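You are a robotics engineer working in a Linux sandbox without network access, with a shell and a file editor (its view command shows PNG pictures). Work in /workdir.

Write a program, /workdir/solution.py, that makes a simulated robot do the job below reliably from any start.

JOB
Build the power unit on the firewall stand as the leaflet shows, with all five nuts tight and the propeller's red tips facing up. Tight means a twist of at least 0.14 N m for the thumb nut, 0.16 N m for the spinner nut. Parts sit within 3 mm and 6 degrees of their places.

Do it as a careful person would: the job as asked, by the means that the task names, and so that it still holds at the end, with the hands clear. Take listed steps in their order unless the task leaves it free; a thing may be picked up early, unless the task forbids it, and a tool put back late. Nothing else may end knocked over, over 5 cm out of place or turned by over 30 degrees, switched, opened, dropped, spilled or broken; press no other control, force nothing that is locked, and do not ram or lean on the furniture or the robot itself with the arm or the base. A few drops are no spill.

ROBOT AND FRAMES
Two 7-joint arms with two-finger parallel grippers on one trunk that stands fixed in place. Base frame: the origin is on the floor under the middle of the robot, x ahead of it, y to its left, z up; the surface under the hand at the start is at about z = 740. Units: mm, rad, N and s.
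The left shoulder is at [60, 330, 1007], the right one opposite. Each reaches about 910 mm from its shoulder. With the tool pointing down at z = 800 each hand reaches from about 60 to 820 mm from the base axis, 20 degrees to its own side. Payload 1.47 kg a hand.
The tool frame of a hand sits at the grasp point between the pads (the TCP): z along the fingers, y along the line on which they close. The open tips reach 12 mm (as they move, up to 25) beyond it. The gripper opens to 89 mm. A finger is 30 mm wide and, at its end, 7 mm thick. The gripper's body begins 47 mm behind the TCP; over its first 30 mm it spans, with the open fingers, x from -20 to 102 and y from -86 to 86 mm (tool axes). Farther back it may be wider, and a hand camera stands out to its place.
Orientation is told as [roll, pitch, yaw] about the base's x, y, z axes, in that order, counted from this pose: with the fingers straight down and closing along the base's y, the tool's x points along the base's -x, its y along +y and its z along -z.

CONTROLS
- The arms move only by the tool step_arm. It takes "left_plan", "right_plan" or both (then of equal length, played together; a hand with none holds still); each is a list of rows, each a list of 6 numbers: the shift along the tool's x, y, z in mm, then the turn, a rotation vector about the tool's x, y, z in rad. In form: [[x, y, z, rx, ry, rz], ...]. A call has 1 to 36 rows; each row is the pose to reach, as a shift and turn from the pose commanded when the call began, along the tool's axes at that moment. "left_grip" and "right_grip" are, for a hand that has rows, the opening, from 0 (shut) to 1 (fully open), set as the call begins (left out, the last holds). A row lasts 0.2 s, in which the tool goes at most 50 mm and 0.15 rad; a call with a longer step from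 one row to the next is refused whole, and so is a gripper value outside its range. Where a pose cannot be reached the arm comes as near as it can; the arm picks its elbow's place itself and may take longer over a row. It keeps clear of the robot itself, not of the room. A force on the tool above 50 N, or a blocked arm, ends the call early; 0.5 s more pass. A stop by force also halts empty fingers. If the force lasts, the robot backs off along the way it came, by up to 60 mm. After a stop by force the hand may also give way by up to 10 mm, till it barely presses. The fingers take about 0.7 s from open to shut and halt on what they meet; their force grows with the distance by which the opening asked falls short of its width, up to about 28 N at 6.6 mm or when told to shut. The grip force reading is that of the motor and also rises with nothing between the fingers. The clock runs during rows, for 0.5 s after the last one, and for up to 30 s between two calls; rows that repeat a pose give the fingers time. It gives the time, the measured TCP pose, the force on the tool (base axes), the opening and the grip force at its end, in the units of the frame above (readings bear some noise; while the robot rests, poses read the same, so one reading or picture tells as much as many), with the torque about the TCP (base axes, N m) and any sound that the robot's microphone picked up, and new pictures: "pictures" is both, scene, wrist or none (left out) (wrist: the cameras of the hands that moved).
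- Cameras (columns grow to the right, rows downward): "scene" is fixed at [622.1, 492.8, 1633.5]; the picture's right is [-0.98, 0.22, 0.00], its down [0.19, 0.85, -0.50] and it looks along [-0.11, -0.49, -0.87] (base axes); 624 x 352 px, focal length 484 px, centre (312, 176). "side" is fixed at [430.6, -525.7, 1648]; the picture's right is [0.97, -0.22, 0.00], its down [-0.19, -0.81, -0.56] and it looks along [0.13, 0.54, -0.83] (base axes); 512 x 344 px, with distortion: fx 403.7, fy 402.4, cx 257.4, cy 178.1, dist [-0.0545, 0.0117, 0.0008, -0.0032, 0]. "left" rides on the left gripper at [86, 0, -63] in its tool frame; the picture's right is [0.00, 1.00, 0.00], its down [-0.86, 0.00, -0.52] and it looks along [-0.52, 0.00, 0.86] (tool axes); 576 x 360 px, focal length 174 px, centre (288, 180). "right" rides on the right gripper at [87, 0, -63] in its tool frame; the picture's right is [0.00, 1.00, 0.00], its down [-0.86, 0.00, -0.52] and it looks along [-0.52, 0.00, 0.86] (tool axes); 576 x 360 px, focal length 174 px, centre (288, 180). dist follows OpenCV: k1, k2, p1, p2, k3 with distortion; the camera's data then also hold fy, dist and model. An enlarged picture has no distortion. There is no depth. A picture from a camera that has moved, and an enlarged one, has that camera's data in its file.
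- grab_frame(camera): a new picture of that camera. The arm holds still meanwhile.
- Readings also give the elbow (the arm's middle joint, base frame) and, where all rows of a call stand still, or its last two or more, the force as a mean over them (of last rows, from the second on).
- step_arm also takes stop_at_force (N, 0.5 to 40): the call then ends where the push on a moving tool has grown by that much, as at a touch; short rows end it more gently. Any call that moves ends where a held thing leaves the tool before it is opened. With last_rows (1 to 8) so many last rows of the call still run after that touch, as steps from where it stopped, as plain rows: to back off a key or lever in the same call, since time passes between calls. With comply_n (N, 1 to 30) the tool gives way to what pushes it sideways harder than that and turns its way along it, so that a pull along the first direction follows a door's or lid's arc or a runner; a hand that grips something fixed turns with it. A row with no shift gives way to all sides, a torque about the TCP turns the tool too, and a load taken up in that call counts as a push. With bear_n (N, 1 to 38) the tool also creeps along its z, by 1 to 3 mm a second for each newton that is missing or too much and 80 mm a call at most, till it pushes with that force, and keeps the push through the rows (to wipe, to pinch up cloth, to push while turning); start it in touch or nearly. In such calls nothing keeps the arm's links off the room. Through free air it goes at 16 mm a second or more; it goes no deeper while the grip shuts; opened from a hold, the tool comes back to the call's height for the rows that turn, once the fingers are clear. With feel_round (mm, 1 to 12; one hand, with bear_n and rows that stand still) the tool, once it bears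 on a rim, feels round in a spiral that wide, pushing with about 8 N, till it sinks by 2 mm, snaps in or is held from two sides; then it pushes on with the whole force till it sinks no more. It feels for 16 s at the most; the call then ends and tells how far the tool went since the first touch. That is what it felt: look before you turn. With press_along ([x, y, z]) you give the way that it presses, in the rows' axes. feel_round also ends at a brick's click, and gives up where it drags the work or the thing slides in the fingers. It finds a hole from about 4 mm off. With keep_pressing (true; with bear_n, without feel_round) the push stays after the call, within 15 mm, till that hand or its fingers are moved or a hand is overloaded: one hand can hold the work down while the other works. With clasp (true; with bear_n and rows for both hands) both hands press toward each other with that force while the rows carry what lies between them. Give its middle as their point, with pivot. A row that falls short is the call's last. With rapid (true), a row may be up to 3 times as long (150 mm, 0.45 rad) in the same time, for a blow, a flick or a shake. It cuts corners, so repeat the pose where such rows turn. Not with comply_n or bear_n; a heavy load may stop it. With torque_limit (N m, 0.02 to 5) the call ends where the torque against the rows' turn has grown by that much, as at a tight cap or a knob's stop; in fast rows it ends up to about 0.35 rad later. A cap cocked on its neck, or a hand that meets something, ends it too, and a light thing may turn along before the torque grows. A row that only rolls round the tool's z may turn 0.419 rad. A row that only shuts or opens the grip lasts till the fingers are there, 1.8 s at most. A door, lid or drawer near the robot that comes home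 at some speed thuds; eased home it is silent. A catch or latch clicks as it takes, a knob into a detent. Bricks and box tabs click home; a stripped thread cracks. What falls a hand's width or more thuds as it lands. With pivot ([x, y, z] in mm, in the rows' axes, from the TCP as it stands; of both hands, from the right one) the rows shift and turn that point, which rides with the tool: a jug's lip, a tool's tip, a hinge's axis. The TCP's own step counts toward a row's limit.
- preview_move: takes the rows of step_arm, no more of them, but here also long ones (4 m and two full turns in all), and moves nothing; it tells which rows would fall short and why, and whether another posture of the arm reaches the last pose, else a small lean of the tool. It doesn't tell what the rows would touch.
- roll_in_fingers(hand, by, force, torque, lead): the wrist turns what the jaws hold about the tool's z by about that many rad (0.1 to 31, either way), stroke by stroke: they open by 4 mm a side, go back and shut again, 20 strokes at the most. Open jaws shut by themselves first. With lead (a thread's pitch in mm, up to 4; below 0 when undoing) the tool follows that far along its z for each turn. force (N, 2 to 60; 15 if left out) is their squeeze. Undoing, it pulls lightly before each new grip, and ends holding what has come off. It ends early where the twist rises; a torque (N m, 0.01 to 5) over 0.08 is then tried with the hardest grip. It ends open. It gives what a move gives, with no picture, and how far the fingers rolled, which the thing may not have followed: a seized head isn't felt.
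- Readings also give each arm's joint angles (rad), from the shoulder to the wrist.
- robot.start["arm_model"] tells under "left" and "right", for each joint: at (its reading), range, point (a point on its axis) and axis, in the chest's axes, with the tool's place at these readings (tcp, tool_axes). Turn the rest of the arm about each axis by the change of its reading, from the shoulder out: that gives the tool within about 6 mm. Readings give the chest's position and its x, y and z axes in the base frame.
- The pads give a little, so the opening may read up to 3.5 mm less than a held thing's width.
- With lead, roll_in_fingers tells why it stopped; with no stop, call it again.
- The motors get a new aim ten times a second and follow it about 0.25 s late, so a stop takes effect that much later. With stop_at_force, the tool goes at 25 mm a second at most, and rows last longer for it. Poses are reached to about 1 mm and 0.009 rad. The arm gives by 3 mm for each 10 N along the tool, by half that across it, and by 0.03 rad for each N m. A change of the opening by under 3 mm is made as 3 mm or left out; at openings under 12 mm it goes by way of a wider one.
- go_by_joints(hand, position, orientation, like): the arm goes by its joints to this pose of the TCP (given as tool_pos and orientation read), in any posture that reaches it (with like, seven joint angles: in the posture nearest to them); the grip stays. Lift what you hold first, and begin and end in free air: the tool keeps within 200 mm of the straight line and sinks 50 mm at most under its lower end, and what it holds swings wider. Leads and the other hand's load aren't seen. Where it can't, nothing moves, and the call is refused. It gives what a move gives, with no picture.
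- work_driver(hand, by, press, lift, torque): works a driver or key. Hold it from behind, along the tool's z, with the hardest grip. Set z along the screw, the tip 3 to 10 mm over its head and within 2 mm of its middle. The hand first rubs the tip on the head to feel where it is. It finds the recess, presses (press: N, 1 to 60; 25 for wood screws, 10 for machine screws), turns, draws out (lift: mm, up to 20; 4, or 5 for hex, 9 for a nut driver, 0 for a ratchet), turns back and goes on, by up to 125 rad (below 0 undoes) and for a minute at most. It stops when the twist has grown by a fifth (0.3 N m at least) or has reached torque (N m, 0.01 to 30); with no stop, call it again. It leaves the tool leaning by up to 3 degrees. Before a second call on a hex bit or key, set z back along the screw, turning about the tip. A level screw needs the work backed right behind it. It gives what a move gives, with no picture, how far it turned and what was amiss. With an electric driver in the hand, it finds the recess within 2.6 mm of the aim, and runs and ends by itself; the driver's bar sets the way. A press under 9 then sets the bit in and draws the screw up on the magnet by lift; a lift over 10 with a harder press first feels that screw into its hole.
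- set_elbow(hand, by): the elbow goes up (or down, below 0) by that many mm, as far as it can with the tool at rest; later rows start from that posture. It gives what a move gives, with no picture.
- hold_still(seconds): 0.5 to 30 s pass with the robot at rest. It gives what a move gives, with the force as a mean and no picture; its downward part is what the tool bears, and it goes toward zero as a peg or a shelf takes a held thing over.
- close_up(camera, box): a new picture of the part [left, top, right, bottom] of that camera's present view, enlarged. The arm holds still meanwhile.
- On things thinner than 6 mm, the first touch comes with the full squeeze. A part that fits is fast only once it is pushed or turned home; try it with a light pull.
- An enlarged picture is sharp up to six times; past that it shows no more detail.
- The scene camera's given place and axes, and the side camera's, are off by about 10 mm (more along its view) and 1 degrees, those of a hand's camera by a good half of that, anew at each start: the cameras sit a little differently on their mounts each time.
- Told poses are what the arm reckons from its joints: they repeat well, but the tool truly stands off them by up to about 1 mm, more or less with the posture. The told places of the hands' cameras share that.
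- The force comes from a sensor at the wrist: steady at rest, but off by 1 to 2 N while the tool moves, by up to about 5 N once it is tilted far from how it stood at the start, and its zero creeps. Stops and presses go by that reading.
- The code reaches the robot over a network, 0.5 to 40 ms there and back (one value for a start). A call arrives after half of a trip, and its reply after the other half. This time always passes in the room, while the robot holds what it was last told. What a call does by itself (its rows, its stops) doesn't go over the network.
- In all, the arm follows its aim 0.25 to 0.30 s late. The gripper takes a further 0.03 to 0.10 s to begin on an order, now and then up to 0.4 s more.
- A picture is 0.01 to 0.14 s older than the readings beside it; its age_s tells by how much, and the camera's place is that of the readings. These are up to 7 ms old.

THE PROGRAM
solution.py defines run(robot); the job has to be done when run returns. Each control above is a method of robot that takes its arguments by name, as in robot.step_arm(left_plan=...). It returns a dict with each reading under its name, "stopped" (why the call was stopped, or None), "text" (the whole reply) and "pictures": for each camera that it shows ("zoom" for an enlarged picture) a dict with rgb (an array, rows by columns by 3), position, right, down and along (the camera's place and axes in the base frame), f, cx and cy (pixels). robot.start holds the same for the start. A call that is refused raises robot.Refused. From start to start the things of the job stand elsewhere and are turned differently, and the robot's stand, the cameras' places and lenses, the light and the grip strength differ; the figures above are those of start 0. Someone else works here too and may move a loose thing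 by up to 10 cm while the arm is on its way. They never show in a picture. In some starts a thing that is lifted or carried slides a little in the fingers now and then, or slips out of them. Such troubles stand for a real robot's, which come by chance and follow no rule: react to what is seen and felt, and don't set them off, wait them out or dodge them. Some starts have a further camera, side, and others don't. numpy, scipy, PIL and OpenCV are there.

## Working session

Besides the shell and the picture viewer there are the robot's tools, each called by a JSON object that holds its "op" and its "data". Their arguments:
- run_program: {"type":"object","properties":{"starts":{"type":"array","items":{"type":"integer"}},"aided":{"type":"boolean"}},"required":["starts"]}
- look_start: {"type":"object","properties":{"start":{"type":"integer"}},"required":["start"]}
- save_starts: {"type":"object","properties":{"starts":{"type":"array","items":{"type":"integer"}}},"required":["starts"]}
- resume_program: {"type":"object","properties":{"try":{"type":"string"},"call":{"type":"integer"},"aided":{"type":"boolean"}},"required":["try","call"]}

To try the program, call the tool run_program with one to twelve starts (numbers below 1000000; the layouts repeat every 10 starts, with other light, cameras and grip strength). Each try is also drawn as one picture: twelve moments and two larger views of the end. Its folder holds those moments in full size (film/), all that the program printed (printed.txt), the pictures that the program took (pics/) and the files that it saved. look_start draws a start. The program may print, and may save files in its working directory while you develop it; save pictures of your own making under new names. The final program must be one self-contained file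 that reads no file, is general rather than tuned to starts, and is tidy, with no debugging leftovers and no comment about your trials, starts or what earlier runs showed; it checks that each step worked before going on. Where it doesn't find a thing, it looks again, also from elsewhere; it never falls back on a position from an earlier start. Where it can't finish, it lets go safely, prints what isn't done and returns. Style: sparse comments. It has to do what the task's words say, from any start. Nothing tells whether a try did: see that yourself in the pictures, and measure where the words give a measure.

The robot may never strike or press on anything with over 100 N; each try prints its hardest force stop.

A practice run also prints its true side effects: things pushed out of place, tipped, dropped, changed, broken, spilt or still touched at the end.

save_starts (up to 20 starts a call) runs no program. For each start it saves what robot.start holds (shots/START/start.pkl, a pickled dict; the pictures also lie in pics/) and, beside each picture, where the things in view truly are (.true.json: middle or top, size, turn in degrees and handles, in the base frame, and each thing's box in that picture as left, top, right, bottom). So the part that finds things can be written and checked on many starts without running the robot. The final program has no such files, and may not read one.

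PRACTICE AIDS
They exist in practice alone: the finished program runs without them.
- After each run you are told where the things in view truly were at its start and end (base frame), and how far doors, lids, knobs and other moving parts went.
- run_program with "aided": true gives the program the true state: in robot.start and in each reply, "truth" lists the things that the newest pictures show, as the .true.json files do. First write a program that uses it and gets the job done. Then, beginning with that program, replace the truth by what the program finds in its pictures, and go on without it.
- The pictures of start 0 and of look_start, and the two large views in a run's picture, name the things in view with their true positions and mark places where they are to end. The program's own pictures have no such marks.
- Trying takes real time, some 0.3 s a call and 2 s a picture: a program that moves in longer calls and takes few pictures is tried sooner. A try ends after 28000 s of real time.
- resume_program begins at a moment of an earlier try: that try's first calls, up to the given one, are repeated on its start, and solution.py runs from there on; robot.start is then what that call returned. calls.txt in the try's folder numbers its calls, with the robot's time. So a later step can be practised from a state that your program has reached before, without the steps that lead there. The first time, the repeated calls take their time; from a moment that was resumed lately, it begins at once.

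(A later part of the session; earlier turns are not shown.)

```bash
cd /workdir/dev && cat p5_see.py p6_cell.py
```

```text
# ---------------------------------------------------------------- the parts

SIZES = {  # radius, radius of the hole, height
    "controller": (13.5, 0.0, 15.0), "standoff": (7.0, 3.0, 25.0), "motor": (25.0, 0.0, 93.0),
    "nut": (9.8, 2.5, 12.0), "cowl": (77.0, 54.5, 88.0), "driver": (13.8, 4.25, 10.0),
    "propeller": (12.0, 4.25, 12.0), "washer": (13.0, 4.25, 4.0), "spinner": (13.3, 4.0, 37.0),
    "board": (45.0, 0.0, 8.0), "rest": (22.5, 0.0, 4.0)}
PROFILES = {
    "spinner": [(13.3, 0), (13.3, 13), (12.9, 18), (11.6, 24), (9.1, 30), (6.0, 34), (1.5, 37)],
    "cowl": [(76.7, 0), (76.7, 52), (76.0, 62), (73.5, 72), (67.0, 81), (57.5, 88)],
    "motor": [(25.0, 11), (25.0, 41)]}
BOXES = {"controller": (13, 27, 5.9), "board": (45, 118, 4), "rest": (35, 22.5, 2)}
SYMMETRY = {"controller": 2 * np.pi, "motor": np.pi / 2, "propeller": np.pi, "board": np.pi, "rest": np.pi}
LYING_TILT = {"nut": np.pi / 2, "standoff": np.pi / 2, "driver": np.pi / 2, "spinner": 1.87}


def convex_body(kind):
    """Points whose hull is the part's main body."""
    if kind in BOXES:
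        corners = np.array(list(itertools.product((1, -1), repeat=3)))
        return np.vstack([corners * (BOXES[kind] - bevel) for bevel in 1 - np.eye(3)]) + BOXES[kind][2] * UP
    radius, _, height = SIZES[kind]
    return np.vstack([ring(r, z, 48) for r, z in PROFILES.get(kind, [(radius, 0), (radius, height)])])


def ring(radius, z, count=16):
    return arc(z * UP, radius, count)[:, :3]


def patch(xs, ys, z):
    return np.array(list(itertools.product(xs, ys, [z])), float)


def rectangle(left, right, near, far, z, count):
    corners = np.array([[left, near, z], [right, near, z], [right, far, z], [left, far, z]], float)
    return np.vstack([line(a, b, count) for a, b in zip(corners, np.roll(corners, -1, axis=0))])


def crosswise(outline):
    return np.vstack([placed(outline, 0, rot_z((k + 0.5) * np.pi / 2)) for k in range(4)])


BODIES = {kind: convex_body(kind) for kind in SIZES}
MOTOR_ARMS = crosswise(np.vstack([
    line([32, -9.3, 0], [60, -9.3, 0], 12), arc(np.array([60.0, 0, 0]), 9.3, 14, 0, np.pi / 2),
    line([60, 9.3, 0], [32, 9.3, 0], 12), flipped(arc(np.array([60.0, 0, 0]), 3.0, 14))]))
BLADES = np.array([-100, -85, -70, -55, 55, 70, 85, 100])
MARKS = {  # the paints that a part shows, and where
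    "board": [("brown", patch((-38, 0, 38), np.arange(-110, 111, 20), 8))],
    "rest": [("slate", patch(np.arange(-30, 31, 10), (-19, 19), 4))],
    "cowl": [("yellow", ring(62, 85, 40))],
    "motor": [("grey", ring(20, 42)), ("grey", crosswise(rectangle(35, 64, -6, 6, 3, 4))[:, :3])],
    "controller": [("blue", rectangle(-12, 12, -26, 26, 11, 8)[:, :3]), ("steel", patch((-8, 0, 8), range(4, 24, 3), 12))],
    "propeller": [("red", patch((-132, -124, 124, 132), (-3, 0, 3), 6)), ("blade", patch(BLADES, (-8, 0, 8), 6))],
    "standoff": [("steel", ring(5, 25))],
    "washer": [("steel", np.vstack([ring(7, 4), ring(11, 4)]))],
    "driver": [("grey", np.vstack([ring(7, 10), ring(12, 9), ring(11, 3)]))],
    "nut": [("brass", np.vstack([ring(5, 11), ring(8, 10), ring(8, 2)]))],
    "spinner": [("steel", np.vstack([ring(r, z, 8) for r, z in ((9, 4), (9, 11), (8, 18), (6, 25), (3, 31))]))]}


class Part:
    """foot is the middle of its underside; the third of its axes points to its top."""

    def __init__(self, kind, foot, yaw=0.0, tilt=0.0):
        self.kind, self.foot, self.axes = kind, np.array(foot, float), rot_z(yaw) @ rot_y(tilt)
        self.radius, self.hole, self.height = SIZES[kind]

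    @property
    def yaw(self):
        return bearing(self.axes[:, 1]) - np.pi / 2

    @property
    def tilt(self):
        return np.arccos(np.clip(self.axes[2, 2], -1, 1))

    @property
    def lying(self):
        return self.tilt > 0.8

    @property
    def unusual(self):
        """Whether it rests in a way that takes more to believe."""
        if self.kind == "propeller":
            return self.foot[2] < TABLE + 10
        return self.kind != "nut" and self.lying != (self.kind == "spinner")

    @property
    def middle(self):
        return self.foot + self.axes[:, 2] * self.height / 2

    @property
    def top(self):
        return self.points()[:, 2].max() if self.lying else self.foot[2] + self.height

    @property
    def frame(self):
        """How wide a picture of it has to be."""
        return {"controller": 85, "motor": 170, "cowl": 200, "propeller": 75, "spinner": 65}.get(self.kind, 55)

    def points(self):
        return BODIES[self.kind] @ self.axes.T + self.foot

    def solids(self):
        at, z, yaw = self.foot, self.foot[2], self.yaw
        if self.lying:
            heights = self.points()[:, 2]
            return [Solid(self.middle, (self.height / 2, self.radius), heights.min(), heights.max(), yaw)]
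        if self.kind == "controller":
            return [Solid(at, (13.5, 27.5), z, z + 15, yaw)]
        if self.kind == "motor":
            return [Solid(at, r, z, z + h) for r, h in ((25, 43), (19, 48), (12.5, 53), (4, 93))] + [
                Solid(at, (69, 9), z, z + 3, yaw + a) for a in (np.pi / 4, -np.pi / 4)]
        if self.kind == "cowl":
            return [Solid(at, r, z, z + h, bore=b) for r, b, h in ((78, 68, 70), (72, 60, 80), (64, 54, 88))]
        if self.kind == "propeller":
            return [Solid(at, 12, z, z + 12), Solid(at, (25, 8.5), z, z + 12, yaw)] + [
                Solid(at + way * 82 * heading(yaw), (58, 13), z - 2, z + 14, yaw) for way in (1, -1)]
        if self.kind == "board":
            return [Solid(at, (45, 118), z, z + 8, yaw), Solid(at + self.axes @ [-24, -96, 0], (17, 7), z, z + 16, yaw)
                    ] + [Solid(at + self.axes @ [24, y, 0], 2.5, z, z + 18) for y in (-46, 2, 50, 98)]
        if self.kind == "rest":
            return [Solid(at, (35, 22.5), z, z + 4, yaw), Solid(at, 10, z, z + 22), Solid(at, 4, z, z + 30)]
        return [Solid(at, self.radius, z, z + self.height)]

    # ------------------------------------------------------------ how it looks

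    def silhouette(self, view, count):
        pixels = view.project(self.points())
        order = cv2.convexHull(pixels.astype(np.float32), returnPoints=False, clockwise=True)[:, 0]
        order = np.r_[order, order[0]]
        ends = np.r_[0, np.cumsum(np.linalg.norm(np.diff(pixels[order], axis=0), axis=1))]
        place = np.interp((np.arange(count) + 0.5) / count * ends[-1], ends, np.arange(len(ends)))
        first, second = (BODIES[self.kind][order[place.astype(int) + k]] for k in (0, 1))
        return np.hstack([first + (place % 1)[:, None] * (second - first), unit(second - first)])

    def outline(self, view):
        """The edges that show in a picture, in the part's own frame."""
        eye = (view.eye - self.foot) @ self.axes
        if self.kind == "motor":
            arms = MOTOR_ARMS.copy()
            arms[:, 2] = 3.0 * (np.sum(np.cross(arms[:, 3:], UP) * (eye - arms[:, :3]), axis=1) < 0)
            return np.vstack([arms, self.silhouette(view, 50)])
        edges = [self.silhouette(view, 30 if self.kind in ("standoff", "propeller") else 70)]
        if self.kind == "controller":
            edges.append(rectangle(-10, 10, 1, 25, 11.8, 10))
        elif self.kind == "spinner" and self.lying:
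            edges += [arc(z * UP, self.radius, 16, bearing(eye), 1.0) for z in (0, 13)]
        elif self.hole and self.kind != "spinner" and not 0 < eye[2] < self.height:
            face = self.height * UP * (eye[2] > 0)
            rings = np.vstack([flipped(arc(face, self.hole, 80 if self.kind == "cowl" else 30))]
                              + [arc(face, self.radius, 50)] * (self.kind != "cowl"))
            edges.append(rings if eye[2] > 0 else flipped(rings))
        return np.vstack(edges)

    def likeness(self, view, shifts=np.zeros((1, 3))):
        """How much the picture looks like the part, from 0 to 1, at each of the shifts."""
        def painted(paint, points):
            pixels = view.project(points @ self.axes.T + self.foot + shifts[:, None])
            seen = view.inside(pixels, 1)
            return np.sum(view.sample(pixels, paint) * seen, axis=1) / np.maximum(seen.sum(axis=1), len(points) / 2)

        marks, outline = MARKS[self.kind], self.outline(view)
        if self.kind == "standoff" and self.lying:
            marks = [("steel", np.vstack([ring(3, z, 6) for z in (3, 12, 22)]))]
        if self.kind == "spinner" and self.lying:
            facing = bearing((view.eye - self.foot) @ self.axes)
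            flutes = [self.radius * heading(facing + a) for a in np.linspace(-0.8, 0.8, 12)]
            outline = np.vstack([outline] + [line(at + UP, at + 12 * UP, 4) for at in flutes])
        rim = self.silhouette(view, 24)[:, :3]
        halo = rim + 4 * unit(rim - BODIES[self.kind].mean(axis=0))
        paint = np.mean([painted(*mark) for mark in marks], axis=0) - 0.8 * painted(marks[0][0], halo)
        gap = max(1.3, 0.7 * view.scale(self.middle))
        return (paint + edge_scores(view, placed(outline, self.foot, self.axes), shifts, gap)) / 2

    def seek(self, view, within, turns=(0.0,), pivot=None):
        """Moves the part to the shift, and the turn about pivot, at which it looks most like the picture."""
        shifts, foot, axes, best = level_grid(within, within / 4), self.foot, self.axes, (-1.0, None, None)
        pivot = self.middle if pivot is None else pivot
        for turn in turns:
            self.foot, self.axes = pivot + rot_z(turn) @ (foot - pivot), rot_z(turn) @ axes
            scores = self.likeness(view, shifts)
            if scores.max() > best[0]:
                best = scores.max(), self.foot + shifts[np.argmax(scores)], self.axes
        score, self.foot, self.axes = best
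        return score

    def fit(self, view, spread, frame=np.eye(3)):
        """Fits the part to the picture's edges, and gives the share of its outline that was found.

        spread: how far it may be off along and about the axes of frame.
        """
        middle, axes, x = self.middle, self.axes, np.zeros(6)
        tolerance = max(0.9, 0.25 * view.scale(middle))

        def pose(x):
            turned = rot(frame @ x[3:]) @ axes
            return middle + frame @ x[:3] - turned[:, 2] * self.height / 2, turned

        for reaches in ((3.5, 2.5), (2.5, 2, 2)):
            outline = self.outline(view)
            x, share = fit_outline([view], lambda x, _: placed(outline, *pose(x)), x, np.maximum(spread, 1e-4),
                                   tolerance * np.array(reaches), tolerance=tolerance)
            self.foot, self.axes = pose(x)
        return share

    def locate(self, view, within):
        """Finds a part that stands or lies within so many mm of where it is thought to be; gives its likeness."""
        turns = self.lying or self.kind in SYMMETRY
        reach = 0.3 if self.lying or self.kind == "controller" else 0.08
        while within > 1.5:
            self.seek(view, within, np.linspace(-reach, reach, 7) if turns else [0.0])
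            within, reach = within / 3.5, reach / 3
        share = self.fit(view, [1, 1, 0, 0, 0, 0.05 * (turns and self.kind != "propeller")])
        score = (2 * self.likeness(view)[0] + share) / 3
        if view.size[0] < 1000: note("locate", view, kind=self.kind, foot=self.foot, axes=self.axes, share=score, pts=placed(self.outline(view), self.foot, self.axes))  #DBG
        return score


# ---------------------------------------------------------------- the work place

DOME = np.array([np.cos(e) * heading(a) - np.sin(e) * UP for e in (0, 0.6, 1.2) for a in np.arange(10) * 0.628])
FITTINGS = [  # boxes in the stand's frame: x, y, half sizes and top
    (0, 0, 85, 85, PLATE_Z), (0, 21.75, 17.5, 9.75, WALL_Z + 5), (0, -21.75, 17.5, 9.75, WALL_Z + 5),
    (-175, -410, 18, 77, 802), (-80, -410, 22, 48, 788), (-180, -540, 60, 65, 790), (40, -413, 47, 23, 748),
    (40, -420, 6, 52, 770), (40, -427, 6, 45, 800), (40, -434, 6, 38, 852)]


class Cell:
    """The hands, what stands around them and the ways between it."""

    def __init__(self, robot):
        self.robot = robot
        self.hands = [Hand(robot, "right"), Hand(robot, "left")]
        self.stand = None
        self.parts, self.holders, self.built = [], [], []

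    def other(self, hand):
        return self.hands[hand is self.hands[0]]

    def on_stand(self, x, y, z):
        return at_height(self.stand[:3] + rot_z(self.stand[3]) @ [x, y, 0], z)

    def from_stand(self, points):
        return (points - self.stand[:3]) @ rot_z(self.stand[3])

    def stud(self, index, z):
        return self.on_stand(*STUD_CIRCLE * heading(np.pi / 4 + index * np.pi / 2)[:2], z)

    def solids(self, but=None):
        fixed = [Solid(self.stand, (3000, 3000), 0, TABLE), Solid(self.stand, 72, 0, WALL_Z),
                 Solid(self.stand, 81, LIP_Z - 6, LIP_Z)]
        fixed += [Solid(self.stud(i, 0), 2.5, 0, STUD_Z) for i in range(4)]
        fixed += [Solid(self.on_stand(x, y, 0), half, 0, top, self.stand[3]) for x, y, *half, top in FITTINGS]
        things = self.parts + self.holders + self.built
        return fixed + [solid for thing in things if thing is not but for solid in thing.solids()]

    def room(self, hand, joints, shape, solids):
        """Slack and clearance of a posture; shape: points of the hand and its load in the tool frame."""
        tcp, axes, pivots, _ = hand.frames(joints)
        arm = np.vstack([pivots[4] + t * (pivots[3] - pivots[4]) + 65 * DOME for t in (0, 0.2, 0.4, 0.6)])
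        solids = solids + [Solid(self.other(hand).parking, 110, 1000, 1400)]
        return hand.slack(joints, pivots[4]), min(
            clearance(shape @ axes.T + tcp, solids, self.stand), clearance(arm, solids, self.stand))

    def margin(self, hand, poses, shape, solids):
        """The least slack and clearance along poses."""
        least, joints = np.array([99.0, 99.0]), None
        for pose in poses:
            before, joints = joints, hand.solve(pose, joints)
            if joints is None or (before is not None and np.abs(joints - before).max() > 0.7):
                return -np.ones(2)
            least = np.minimum(least, self.room(hand, joints, shape, solids))
            if least.min() < 0:
                break
        return least

    def travel(self, hand, goal, opening=None, load=None):
        """Takes the hand to a pose: straight up, over by its joints and straight down, as low as is clear."""
        start, solids = hand.pose, self.solids()
        shape = hand_shape(hand.opening if opening is None else max(opening, hand.opening))
        shape = shape if load is None else np.vstack([shape, load])

        def exits(pose, joints):
            """Poses in a clear straight line from pose, each with its joints."""
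            if joints is None:
                return []
            inward = heading(bearing(hand.shoulder - pose[:3]))
            least = min(self.room(hand, joints, shape, solids)[1], 12) - 2
            found = [(pose, joints)]
            for way in (UP, UP + 0.4 * inward, UP + 1.2 * inward):
                last = joints
                for length in range(15, 250, 15):
                    out = lifted(pose, length * way)
                    last = hand.solve(out, last)
                    if last is None or out[2] > 1080 or self.room(hand, last, shape, solids)[1] < least:
                        break
                    if length % 45 == 0 or length == 15:
                        found.append((out, last))
            return [(out, last) for out, last in found if self.room(hand, last, shape, solids)[1] > 20]

        def is_clear(first, last):
            count = int(np.abs(last - first).max() / 0.05) + 2
            order = np.linspace(0, 1, count)[np.argsort(np.arange(count) % 5)]
            return all(self.room(hand, first + t * (last - first), shape, solids)[1] > 20 for t in order)

        def detour(pair):
            (first, _), (last, _) = pair
            return first[2] + last[2] + apart(first, start) + apart(last, goal)

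        pairs = sorted(itertools.product(exits(start, hand.joints), exits(goal, hand.solve(goal))), key=detour)
        for (first, joints), (last, like) in pairs:
            if is_clear(joints, like):
                break
        else:
            say("travel: none", start, goal, len(pairs))  #DBG
            raise Failed("there is no clear way for the arm")
        if first is not start:
            hand.move(first)
        if first is start or not hand.stopped:
            hand.swing(last, like)
        if not hand.stopped:
            hand.move(goal, opening)
        if hand.stopped or np.linalg.norm(hand.tcp - goal[:3]) > 5:
            say("travel: short", hand.stopped, hand.pose, goal)  #DBG
            raise Failed("the part slipped" if load is not None and hand.opening < 3 else "the arm was held up")

    def park(self, hand):
        if np.linalg.norm(hand.tcp - hand.parking) > 10:
            self.travel(hand, np.r_[hand.parking, hand.outward(hand.parking), 0])

    def use(self, hand):
        """Clears the other hand away, and shifts all places to where this one reckons the stand to be."""
        self.park(self.other(hand))
        if hand.stand is not None:
            for thing in self.parts + self.holders + self.built:
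                thing.foot = thing.foot + hand.stand[:3] - self.stand[:3]
            self.stand = hand.stand

    def vantage(self, hand, point, height, turn=0.0, lean=0.3):
        """A pose whose camera looks down on point, or comes as near to that as the arm can."""
        solids = self.solids()
        inward = heading(bearing(hand.shoulder - point))
        for back in range(0, 320, 15):
            eye = point + height * UP + back * inward
            yaw = hand.outward(eye) + turn
            for tilt in (lean, lean / 2, 0):
                pose = np.r_[eye - tool_axes(yaw, tilt) @ hand.lens_place, yaw, tilt]
                slack, clear = self.margin(hand, [pose], hand_shape(FULL_OPEN), solids)
                if slack > 10 and clear > 22:
                    return pose
        raise Failed("there is no place to look from")


# ---------------------------------------------------------------- looking round

BLOBS = {  # the radius of the blob that a part's first paint makes, and how far off its centre may be
    "board": (45, 80), "rest": (25, 24), "cowl": (70, 30), "motor": (28, 20), "propeller": (8, 4),
    "controller": (14, 20), "nut": (10, 5), "driver": (14, 7), "washer": (13, 5), "spinner": (13, 7),
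    "standoff": (7, 4)}
LOOKOUTS = [[(20, 170), (-120, 275), (-250, 120)], [(50, 50), (-10, 290), (-140, 60), (-280, 250)]]
ON_REST = TABLE + 22


class Looker(Cell):
    def find_stand(self):
        pictures = self.robot.start["pictures"]
        for camera in ("right", "left", "scene") * 2:
            picture = pictures.pop(camera, None) or self.robot.grab_frame(camera=camera)["pictures"][camera]
            pose = spot_stand(View(picture, np.zeros(6)), [680, 0], 280)
            if pose is not None:
                self.stand = pose * [1, 1, 0, 1]
                return
        raise Failed("the stand was not found")

    def learn_camera(self, hand):
        """Looks at the stand from several sides, to find both its place and how the camera sits."""
        self.use(hand)
        views, poses, centre = [], [], self.on_stand(0, 0, WALL_Z)
        for extra in (0, 30):
            for turn, lean, height in ((2.1, 0.0, 220), (1.1, 0.1, 200), (0.0, 0.1, 290), (0.0, 0.6, 190),
                                       (-1.1, 0.1, 200), (-2.1, 0.0, 220)):
                self.travel(hand, self.vantage(hand, centre, height + extra, -turn * hand.side, lean), FULL_OPEN)
                view = hand.look(centre, 200)
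                pose = spot_stand(view, centre, 40)
                if pose is not None:
                    views.append(view)
                    poses.append(pose)
            if len(views) >= 5:
                hand.mount, hand.stand, share = calibrate(views, poses)
                say("calib", hand.name, len(views), hand.stand, share)  #DBG
                if share > 0.6:
                    self.stand = hand.stand
                    return
        raise Failed("the stand could not be measured")

    def floor(self, point):
        """The height of what a small part at point would rest on."""
        x, y, _ = self.from_stand(point)
        if max(abs(x), abs(y)) < 85:
            return WALL_Z if np.hypot(x, y) < 72 else PLATE_Z
        under = [solid for holder in self.holders if holder.kind == "board" for solid in holder.solids()[:2]]
        return max([TABLE] + [s.high for s in under if s.distance(at_height(point, TABLE + 4)[None])[0] < 0])

    def guesses(self, kind, view, blob, solids):
        """The ways in which a part may rest so that it shows at blob, each with its likeness."""
        for tilt in sorted({0.0, LYING_TILT.get(kind, 0.0)}):
            model = Part(kind, np.zeros(3), 0.0, tilt)
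            mark = model.middle if tilt else MARKS[kind][0][1][:, 2].mean() * UP + [128 * (kind == "propeller"), 0, 0]
            height = mark[2] - model.points()[:, 2].min() if tilt else mark[2]
            levels = (ON_REST, TABLE) if kind == "propeller" else (WALL_Z, TABLE + 16, PLATE_Z, TABLE + 8, TABLE)
            for level in levels:
                pivot = view.on_level(view.project(blob), level + height)
                x, y, _ = self.from_stand(pivot)
                if not (x > -465 and -358 < y < 335) or (kind != "propeller" and abs(self.floor(pivot) - level) > 1):
                    continue
                if clearance(pivot + np.outer(np.arange(3, 200, 3), unit(view.eye - pivot)), solids, self.stand) < 0:
                    continue
                if kind in ("board", "rest"):
                    turns = self.stand[3] + np.linspace(-0.3, 0.3, 7)
                elif tilt:
                    turns = np.arange(0, 2 * np.pi if kind == "spinner" else np.pi, 0.26)
                else:
                    turns = np.arange(0, *{"propeller": (2 * np.pi, 0.06), "controller": (2 * np.pi, 0.17),
                                           "motor": (np.pi / 2, 0.13)}.get(kind, (1, 1)))
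                part = Part(kind, pivot - mark, 0.0, tilt)
                if part.seek(view, BLOBS[kind][1], turns, pivot) > 0.25:
                    yield part.locate(view, max(BLOBS[kind][1] / 3, 2)), part

    def interpret(self, views, wanted):
        """Finds the wanted parts in the views: the large ones first, as they hide and mimic the small ones."""
        self.parts, self.holders = [], []
        for kinds in (("board", "rest"), ("cowl", "motor", "propeller", "controller"),
                      ("nut", "driver", "washer", "spinner", "standoff")):
            known = self.holders if "board" in kinds else self.parts
            solids, found = self.solids(), []
            for kind, view in itertools.product([k for k in kinds if k in wanted or known is self.holders], views):
                paint, marks = MARKS[kind][0]
                centre = self.on_stand(-150, 0, TABLE + marks[:, 2].mean())
                for blob in view.blobs(paint, BLOBS[kind][0], centre, 400)[:30]:
                    found += [(score - 0.1 * part.unusual, part) for score, part in self.guesses(kind, view, blob, solids)]
            for score, part in sorted(found, key=lambda pair: -pair[0]):
                plain = part.kind in ("nut", "washer", "standoff") and not part.lying
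                taken = [solid for thing in self.parts + self.built for solid in thing.solids()]
                if (score > (0.66 if plain else 0.48)
                        and sum(thing.kind == part.kind for thing in known) < max(wanted.count(part.kind), 1)
                        and clearance(np.linspace(part.foot, part.middle, 5), taken, self.stand) > 3):
                    known.append(part)
                    part.score = score  #DBG

    def survey(self, wanted):
        """Finds the loose parts; looks from further places as long as any is missing."""
        seen = []
        for lookouts in LOOKOUTS:
            for hand in sorted(self.hands, key=lambda h: np.linalg.norm(h.tcp - h.parking) < 10):
                self.use(hand)
                for x, y in lookouts:
                    point = self.on_stand(x, y * hand.side, TABLE)
                    turn = wrap(self.stand[3] + np.pi - hand.outward(point))
                    self.travel(hand, self.vantage(hand, point, 300, turn), FULL_OPEN)
                    view = hand.panorama()
                    seen.append((view, view.eye - hand.stand[:3]))
                    note("pano", view, stand=hand.stand, hand=hand.name, wanted=wanted, built=[(p.kind, p.foot, p.yaw) for p in self.built])  #DBG
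            for view, offset in seen:
                view.eye = self.stand[:3] + offset
            self.interpret([view for view, _ in seen], wanted)
            report_survey(self, wanted)  #DBG
            if len(self.parts) == len(wanted):
                return
```

```bash
cd /workdir/dev && cat p7_grip.py
```

```text
# ---------------------------------------------------------------- grips

LEANS = (0.0, 0.2, 0.35, 0.5, 0.7, 0.9)
ALL_YAWS = np.radians(np.arange(0, 360, 10))
RISES = {"controller": 6.5, "standoff": 10.0, "motor": 26.0, "nut": 2.0, "driver": 2.0, "propeller": 1.0,
         "washer": -2.0, "spinner": 2.5}
COWL_WIDTH = 86.0
RIGHTING_LEANS = {"nut": (0.0, -0.15), "driver": (0.0, -0.15), "standoff": (-0.2,), "spinner": (-0.45, -0.35)}
RIGHTED_LEAN = 1.1


class Grip:
    """A part between the fingers of a hand at pose: its foot and axes in the tool frame."""

    def __init__(self, hand, part, pose, width):
        self.hand, self.part, self.start, self.width = hand, part, pose, width
        self.firm, self.loose = (FULL_OPEN, width - 22) if part.kind == "cowl" else (0.0, width + 12)
        self.way_in, self.way_out = UP, 0 * UP
        self.record(pose)

    def record(self, pose):
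        axes = tool_axes(*pose[3:])
        self.foot, self.axes = axes.T @ (self.part.foot - pose[:3]), axes.T @ self.part.axes

    def follow(self, pose):
        """Puts the part where it is with the hand at pose."""
        axes = tool_axes(*pose[3:])
        self.part.foot, self.part.axes = pose[:3] + axes @ self.foot, axes @ self.axes

    def holds(self):
        return self.part.kind == "cowl" or -4.5 < self.hand.opening - self.width < 2.5

    def foot_height(self):
        return (self.hand.tcp + self.hand.axes @ self.foot)[2]

    def upright_lean(self):
        return np.arctan2(self.axes[0, 2], -self.axes[2, 2])

    def turn(self, lean):
        """The part's yaw less the hand's."""
        return bearing(tool_axes(0, lean) @ self.axes[:, 1]) - np.pi / 2

    def pose(self, foot, yaw, lean):
        return np.r_[foot - tool_axes(yaw, lean) @ self.foot, yaw, lean]

    def resting(self, spot, yaw, lean):
        """The pose at which the part touches the table at spot, or else the fingers nearly do."""
        axes = tool_axes(yaw, lean)
        body = (BODIES[self.part.kind] @ self.axes.T + self.foot) @ axes.T
        fingers = np.vstack([hand_shape(self.width), hand_shape(self.loose)]) @ axes[2]
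        lowest = min(body[:, 2].min(), (axes @ self.foot)[2], fingers.min() - 1)
        return np.r_[at_height(spot - body.mean(axis=0), TABLE - lowest), yaw, lean]

    def load(self):
        """Points on the held part, in the tool frame."""
        self.follow(self.hand.pose)
        points = np.vstack([solid.points() for solid in self.part.solids()])
        return ((self.part.points() if self.part.lying else points) - self.hand.tcp) @ self.hand.axes


def pinch(hand, part, yaw, lean, width, anchor, low, along):
    """The grip whose fingertips pass over anchor, along mm off their middle, and come down to z = low."""
    axes = tool_axes(yaw, lean)
    z = low + 15 * abs(np.sin(lean)) + along * np.sin(lean)
    tcp = at_height(anchor, z) - axes @ [along, 0, tip_depth(width)]
    return Grip(hand, part, np.r_[tcp, yaw, lean], width)


def carrying_grips(hand, part, lean, cramped=False):
    """The grips with one lean; cramped adds those that have the part near a finger's side."""
    alongs = [-np.clip(30 * lean, -9, 9) * (part.kind not in ("controller", "motor", "propeller"))]
    alongs += [-9, 9] * bool(cramped and lean < 0.3 and part.kind != "motor")
    if part.kind == "cowl":
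        for yaw in ALL_YAWS if lean > 0.3 else ():
            tcp = part.foot + 87 * UP - tool_axes(yaw, lean)[:, 2] * (tip_depth(COWL_WIDTH) - 12 - 20 * lean)
            yield Grip(hand, part, np.r_[tcp, yaw, lean], COWL_WIDTH)
    elif part.lying:
        bottom, anchor = part.points()[:, 2].min(), part.foot + min(part.height / 2, 12) * part.axes[:, 2]
        for yaw, along in itertools.product(part.yaw + np.array([0, np.pi]), alongs if lean < 0.4 else ()):
            yield pinch(hand, part, yaw, lean, 2 * part.radius, anchor, bottom + 1.5, along)
            if part.height < 2 * part.radius:
                yield pinch(hand, part, yaw + np.pi / 2, lean, part.height, anchor, bottom + 10, along)
    else:
        yaws = part.yaw + np.array([0, np.pi]) if part.kind in ("controller", "propeller") else ALL_YAWS
        width = 54.0 if part.kind == "controller" else 2 * part.radius
        for yaw, along in itertools.product(yaws, alongs):
            yield pinch(hand, part, yaw, lean, width, part.foot, part.foot[2] + RISES[part.kind], along)


def righting_grips(hand, part):
    """Grips on a lying part from which raising the camera's side stands it up."""
    ends = [(part.foot, part.axes)]
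    if part.kind != "spinner":
        ends.append((part.foot + part.height * part.axes[:, 2], part.axes @ rot_y(np.pi)))
    for (foot, axes), lean in itertools.product(ends, RIGHTING_LEANS[part.kind]):
        grip = pinch(hand, part, bearing(axes[:, 2]) + np.pi, lean, 2 * part.radius, foot + 13 * axes[:, 2],
                     part.points()[:, 2].min() + 1.5, 0.0)
        yield grip


# ---------------------------------------------------------------- taking and setting down

class Handler(Looker):
    held = None

    def ease(self, hand, pose, back, opening, solids):
        """How comfortably the hand gets from back mm away to a pose; None if it does not."""
        shape = hand_shape(opening)
        count = int(np.linalg.norm(back) / 30) + 2
        slack, clear = self.margin(hand, [lifted(pose, t * back + 4 * UP) for t in np.linspace(1, 0, count)],
                                   shape, solids)
        if slack < 4 or clear < 1.5 or self.margin(hand, [pose], shape, solids)[1] < 0.5:
            return None
        return min(slack, 30) / 6 + min(clear, 9) - 1.5 * abs(wrap(pose[3] - hand.outward(pose[:3]))) - 3 * abs(pose[4])

    def way_out(self, part):
        """The shortest level shift after which nothing hangs over the part."""
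        overhead = [solid for solid in self.solids(part) if solid.low > part.top - 2]
        column = np.vstack([part.points()[::3] + z * UP for z in range(0, 70, 10)])
        shifts = sorted(level_grid(20, 4), key=np.linalg.norm)
        return next((s for s in shifts if clearance(column + s, overhead, self.stand) > 2), shifts[0])

    def ease_of_taking(self, grip, solids, way_out):
        """Also settles from where the hand comes: from above or, failing that, along its fingers."""
        hand, axes = grip.hand, tool_axes(*grip.start[3:])
        rise = grip.part.top + 20 - (hand_shape(grip.loose) @ axes[2]).min() - grip.start[2]
        for cost, way in enumerate((UP, -axes[:, 2])):
            grip.way_in, grip.way_out = way * rise / way[2], way_out
            score = self.ease(hand, grip.start, grip.way_in, grip.loose, solids)
            if score is not None and (not way_out.any() or self.ease(
                    hand, lifted(grip.start, way_out), grip.way_in, grip.width, solids) is not None):
                return score - cost
        return None

    def feasible(self, part, grips):
        """Those of the grips that the hands can get to, the easiest first."""
        solids, way_out = self.solids(part), self.way_out(part)
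        rated = [(self.ease_of_taking(grip, solids, way_out), grip) for grip in grips]
        return [grip for _, grip in sorted((r for r in rated if r[0] is not None), key=lambda r: -r[0])]

    def ways_down(self, grip, lean):
        """Poses that set the gripped part on a free spot of the table, the easiest first."""
        hand, solids = grip.hand, self.solids(grip.part)
        spots = level_grid(260, 15) + self.on_stand(-260, 0, TABLE + 3)
        spots = spots[(self.from_stand(spots)[:, 0] > -400) & (spots[:, 0] > 340)]
        space = np.min([solid.distance(spots) for solid in solids[1:]], axis=0) - grip.part.radius
        merit = np.minimum(space, 75) - 0.1 * np.linalg.norm(spots[:, :2] - [440, 40 * hand.side], axis=1)
        for _ in range(4):
            spot = spots[np.argmax(merit - 1000 * (space < 25))]
            merit[np.linalg.norm(spots - spot, axis=1) < 80] -= 500
            poses = [grip.resting(spot, yaw, lean) for yaw in ALL_YAWS[::2]]
            rated = [(self.ease(hand, pose, 40 * UP, grip.loose, solids), pose) for pose in poses]
            yield from (pose for _, pose in sorted((r for r in rated if r[0] is not None), key=lambda r: -r[0]))

    def plan_righting(self, part):
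        for grip in self.feasible(part, [grip for hand in self.hands for grip in righting_grips(hand, part)]):
            for pose in self.ways_down(grip, RIGHTED_LEAN):
                return grip, pose
        return None

    def plan_relay(self, part, helps=lambda part: True):
        """A grip and a pose that put the part on a free spot, such that it helps."""
        grips = [grip for hand in self.hands for lean in LEANS for grip in carrying_grips(hand, part, lean, True)]
        for grip in self.feasible(part, grips)[:6]:
            for pose in itertools.islice(self.ways_down(grip, grip.start[4]), 24):
                grip.follow(pose)
                helped = helps(part)
                grip.follow(grip.start)
                if helped:
                    return grip, pose
        return None

    def take(self, grip):
        hand, part, (yaw, lean) = grip.hand, grip.part, grip.start[3:]
        self.use(hand)
        self.travel(hand, lifted(grip.pose(part.foot, yaw, lean), grip.way_in), grip.loose)
        expected, expected_yaw = part.foot, part.yaw
        score = part.locate(hand.look(part.middle, part.frame + 10), 10)
        say("seen", part.kind, hand.name, grip.start, part.foot - expected, score, true_error(part))  #DBG
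        if score < 0.4:
            raise Failed("it is no longer where it was seen")
        grip.start = grip.pose(part.foot, yaw + wrap(part.yaw - expected_yaw), lean)
        if apart(part.foot, expected) > 3.5 and self.ease(hand, grip.start, grip.way_in, grip.loose,
                                                          self.solids(part)) is None:
            raise Failed("it has been moved")
        hand.move(lifted(grip.start, grip.way_in))
        hand.move(grip.start, pace=4, stop_at_force=6)
        if hand.tcp[2] > grip.start[2] + 2:
            say("down", hand.tcp - grip.start[:3], hand.stopped, hand.force)  #DBG
            raise Failed("the fingers met something")
        hand.grip(grip.firm)
        say("shut", hand.opening, hand.reading("grip_force"), hand.force)  #DBG
        if not grip.holds():
            raise Failed("the fingers missed it")
        grip.record(hand.pose)
        grip.foot[1] -= (grip.foot + grip.axes[:, 2] * part.height / 2)[1]
        self.parts.remove(part)
        self.held = grip
        if grip.way_out.any():
            hand.shift(grip.way_out + 3 * UP, pace=5)
        hand.shift(grip.way_in + 2 * UP if grip.way_in[:2].any() else 22 * UP, pace=11)
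        self.check(grip)

    def check(self, grip):
        if not grip.holds() or "left the tool" in (grip.hand.stopped or ""):
            say("slip", grip.part.kind, grip.hand.pose, grip.hand.opening, grip.hand.stopped)  #DBG
            self.held = None
            raise Failed("it slipped out of the fingers")

    def release(self, grip):
        """Opens the fingers and lifts them just clear of the part."""
        hand = grip.hand
        grip.follow(hand.pose)
        hand.grip(grip.loose)
        self.held = None
        tips = (hand_shape(grip.loose) @ hand.axes[2]).min() + hand.tcp[2]
        hand.shift((min(grip.part.top - tips, 35) + 6) * UP, pace=15)

    def set_down(self, grip, pose):
        hand, part = grip.hand, grip.part
        self.travel(hand, lifted(pose, 25 * UP), load=grip.load())
        self.check(grip)
        hand.move(lifted(pose, 6 * UP))
        hand.move(pose, pace=1, stop_at_force=3)
        self.release(grip)
        if abs(pose[4] - grip.start[4]) > 0.5:
            part = Part(part.kind, at_height(part.middle, TABLE))
        say("set down", part.kind, pose, hand.stopped)  #DBG
        self.parts.append(part)

    def carry(self, grip, pose):
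        self.take(grip)
        self.set_down(grip, pose)

    def let_go(self):
        """Ends whatever was going on: sets a held part down, and opens the fingers."""
        grip = self.held
        if grip is not None and grip.holds():
            for pose in itertools.islice(self.ways_down(grip, grip.start[4]), 3):
                with contextlib.suppress(Failed, self.robot.Refused):
                    self.set_down(grip, pose)
                if self.held is None:
                    break
        if self.held is not None:
            if grip.holds():
                grip.hand.shift((TABLE - grip.foot_height()) * UP, pace=4, stop_at_force=4)
            self.release(grip)
```

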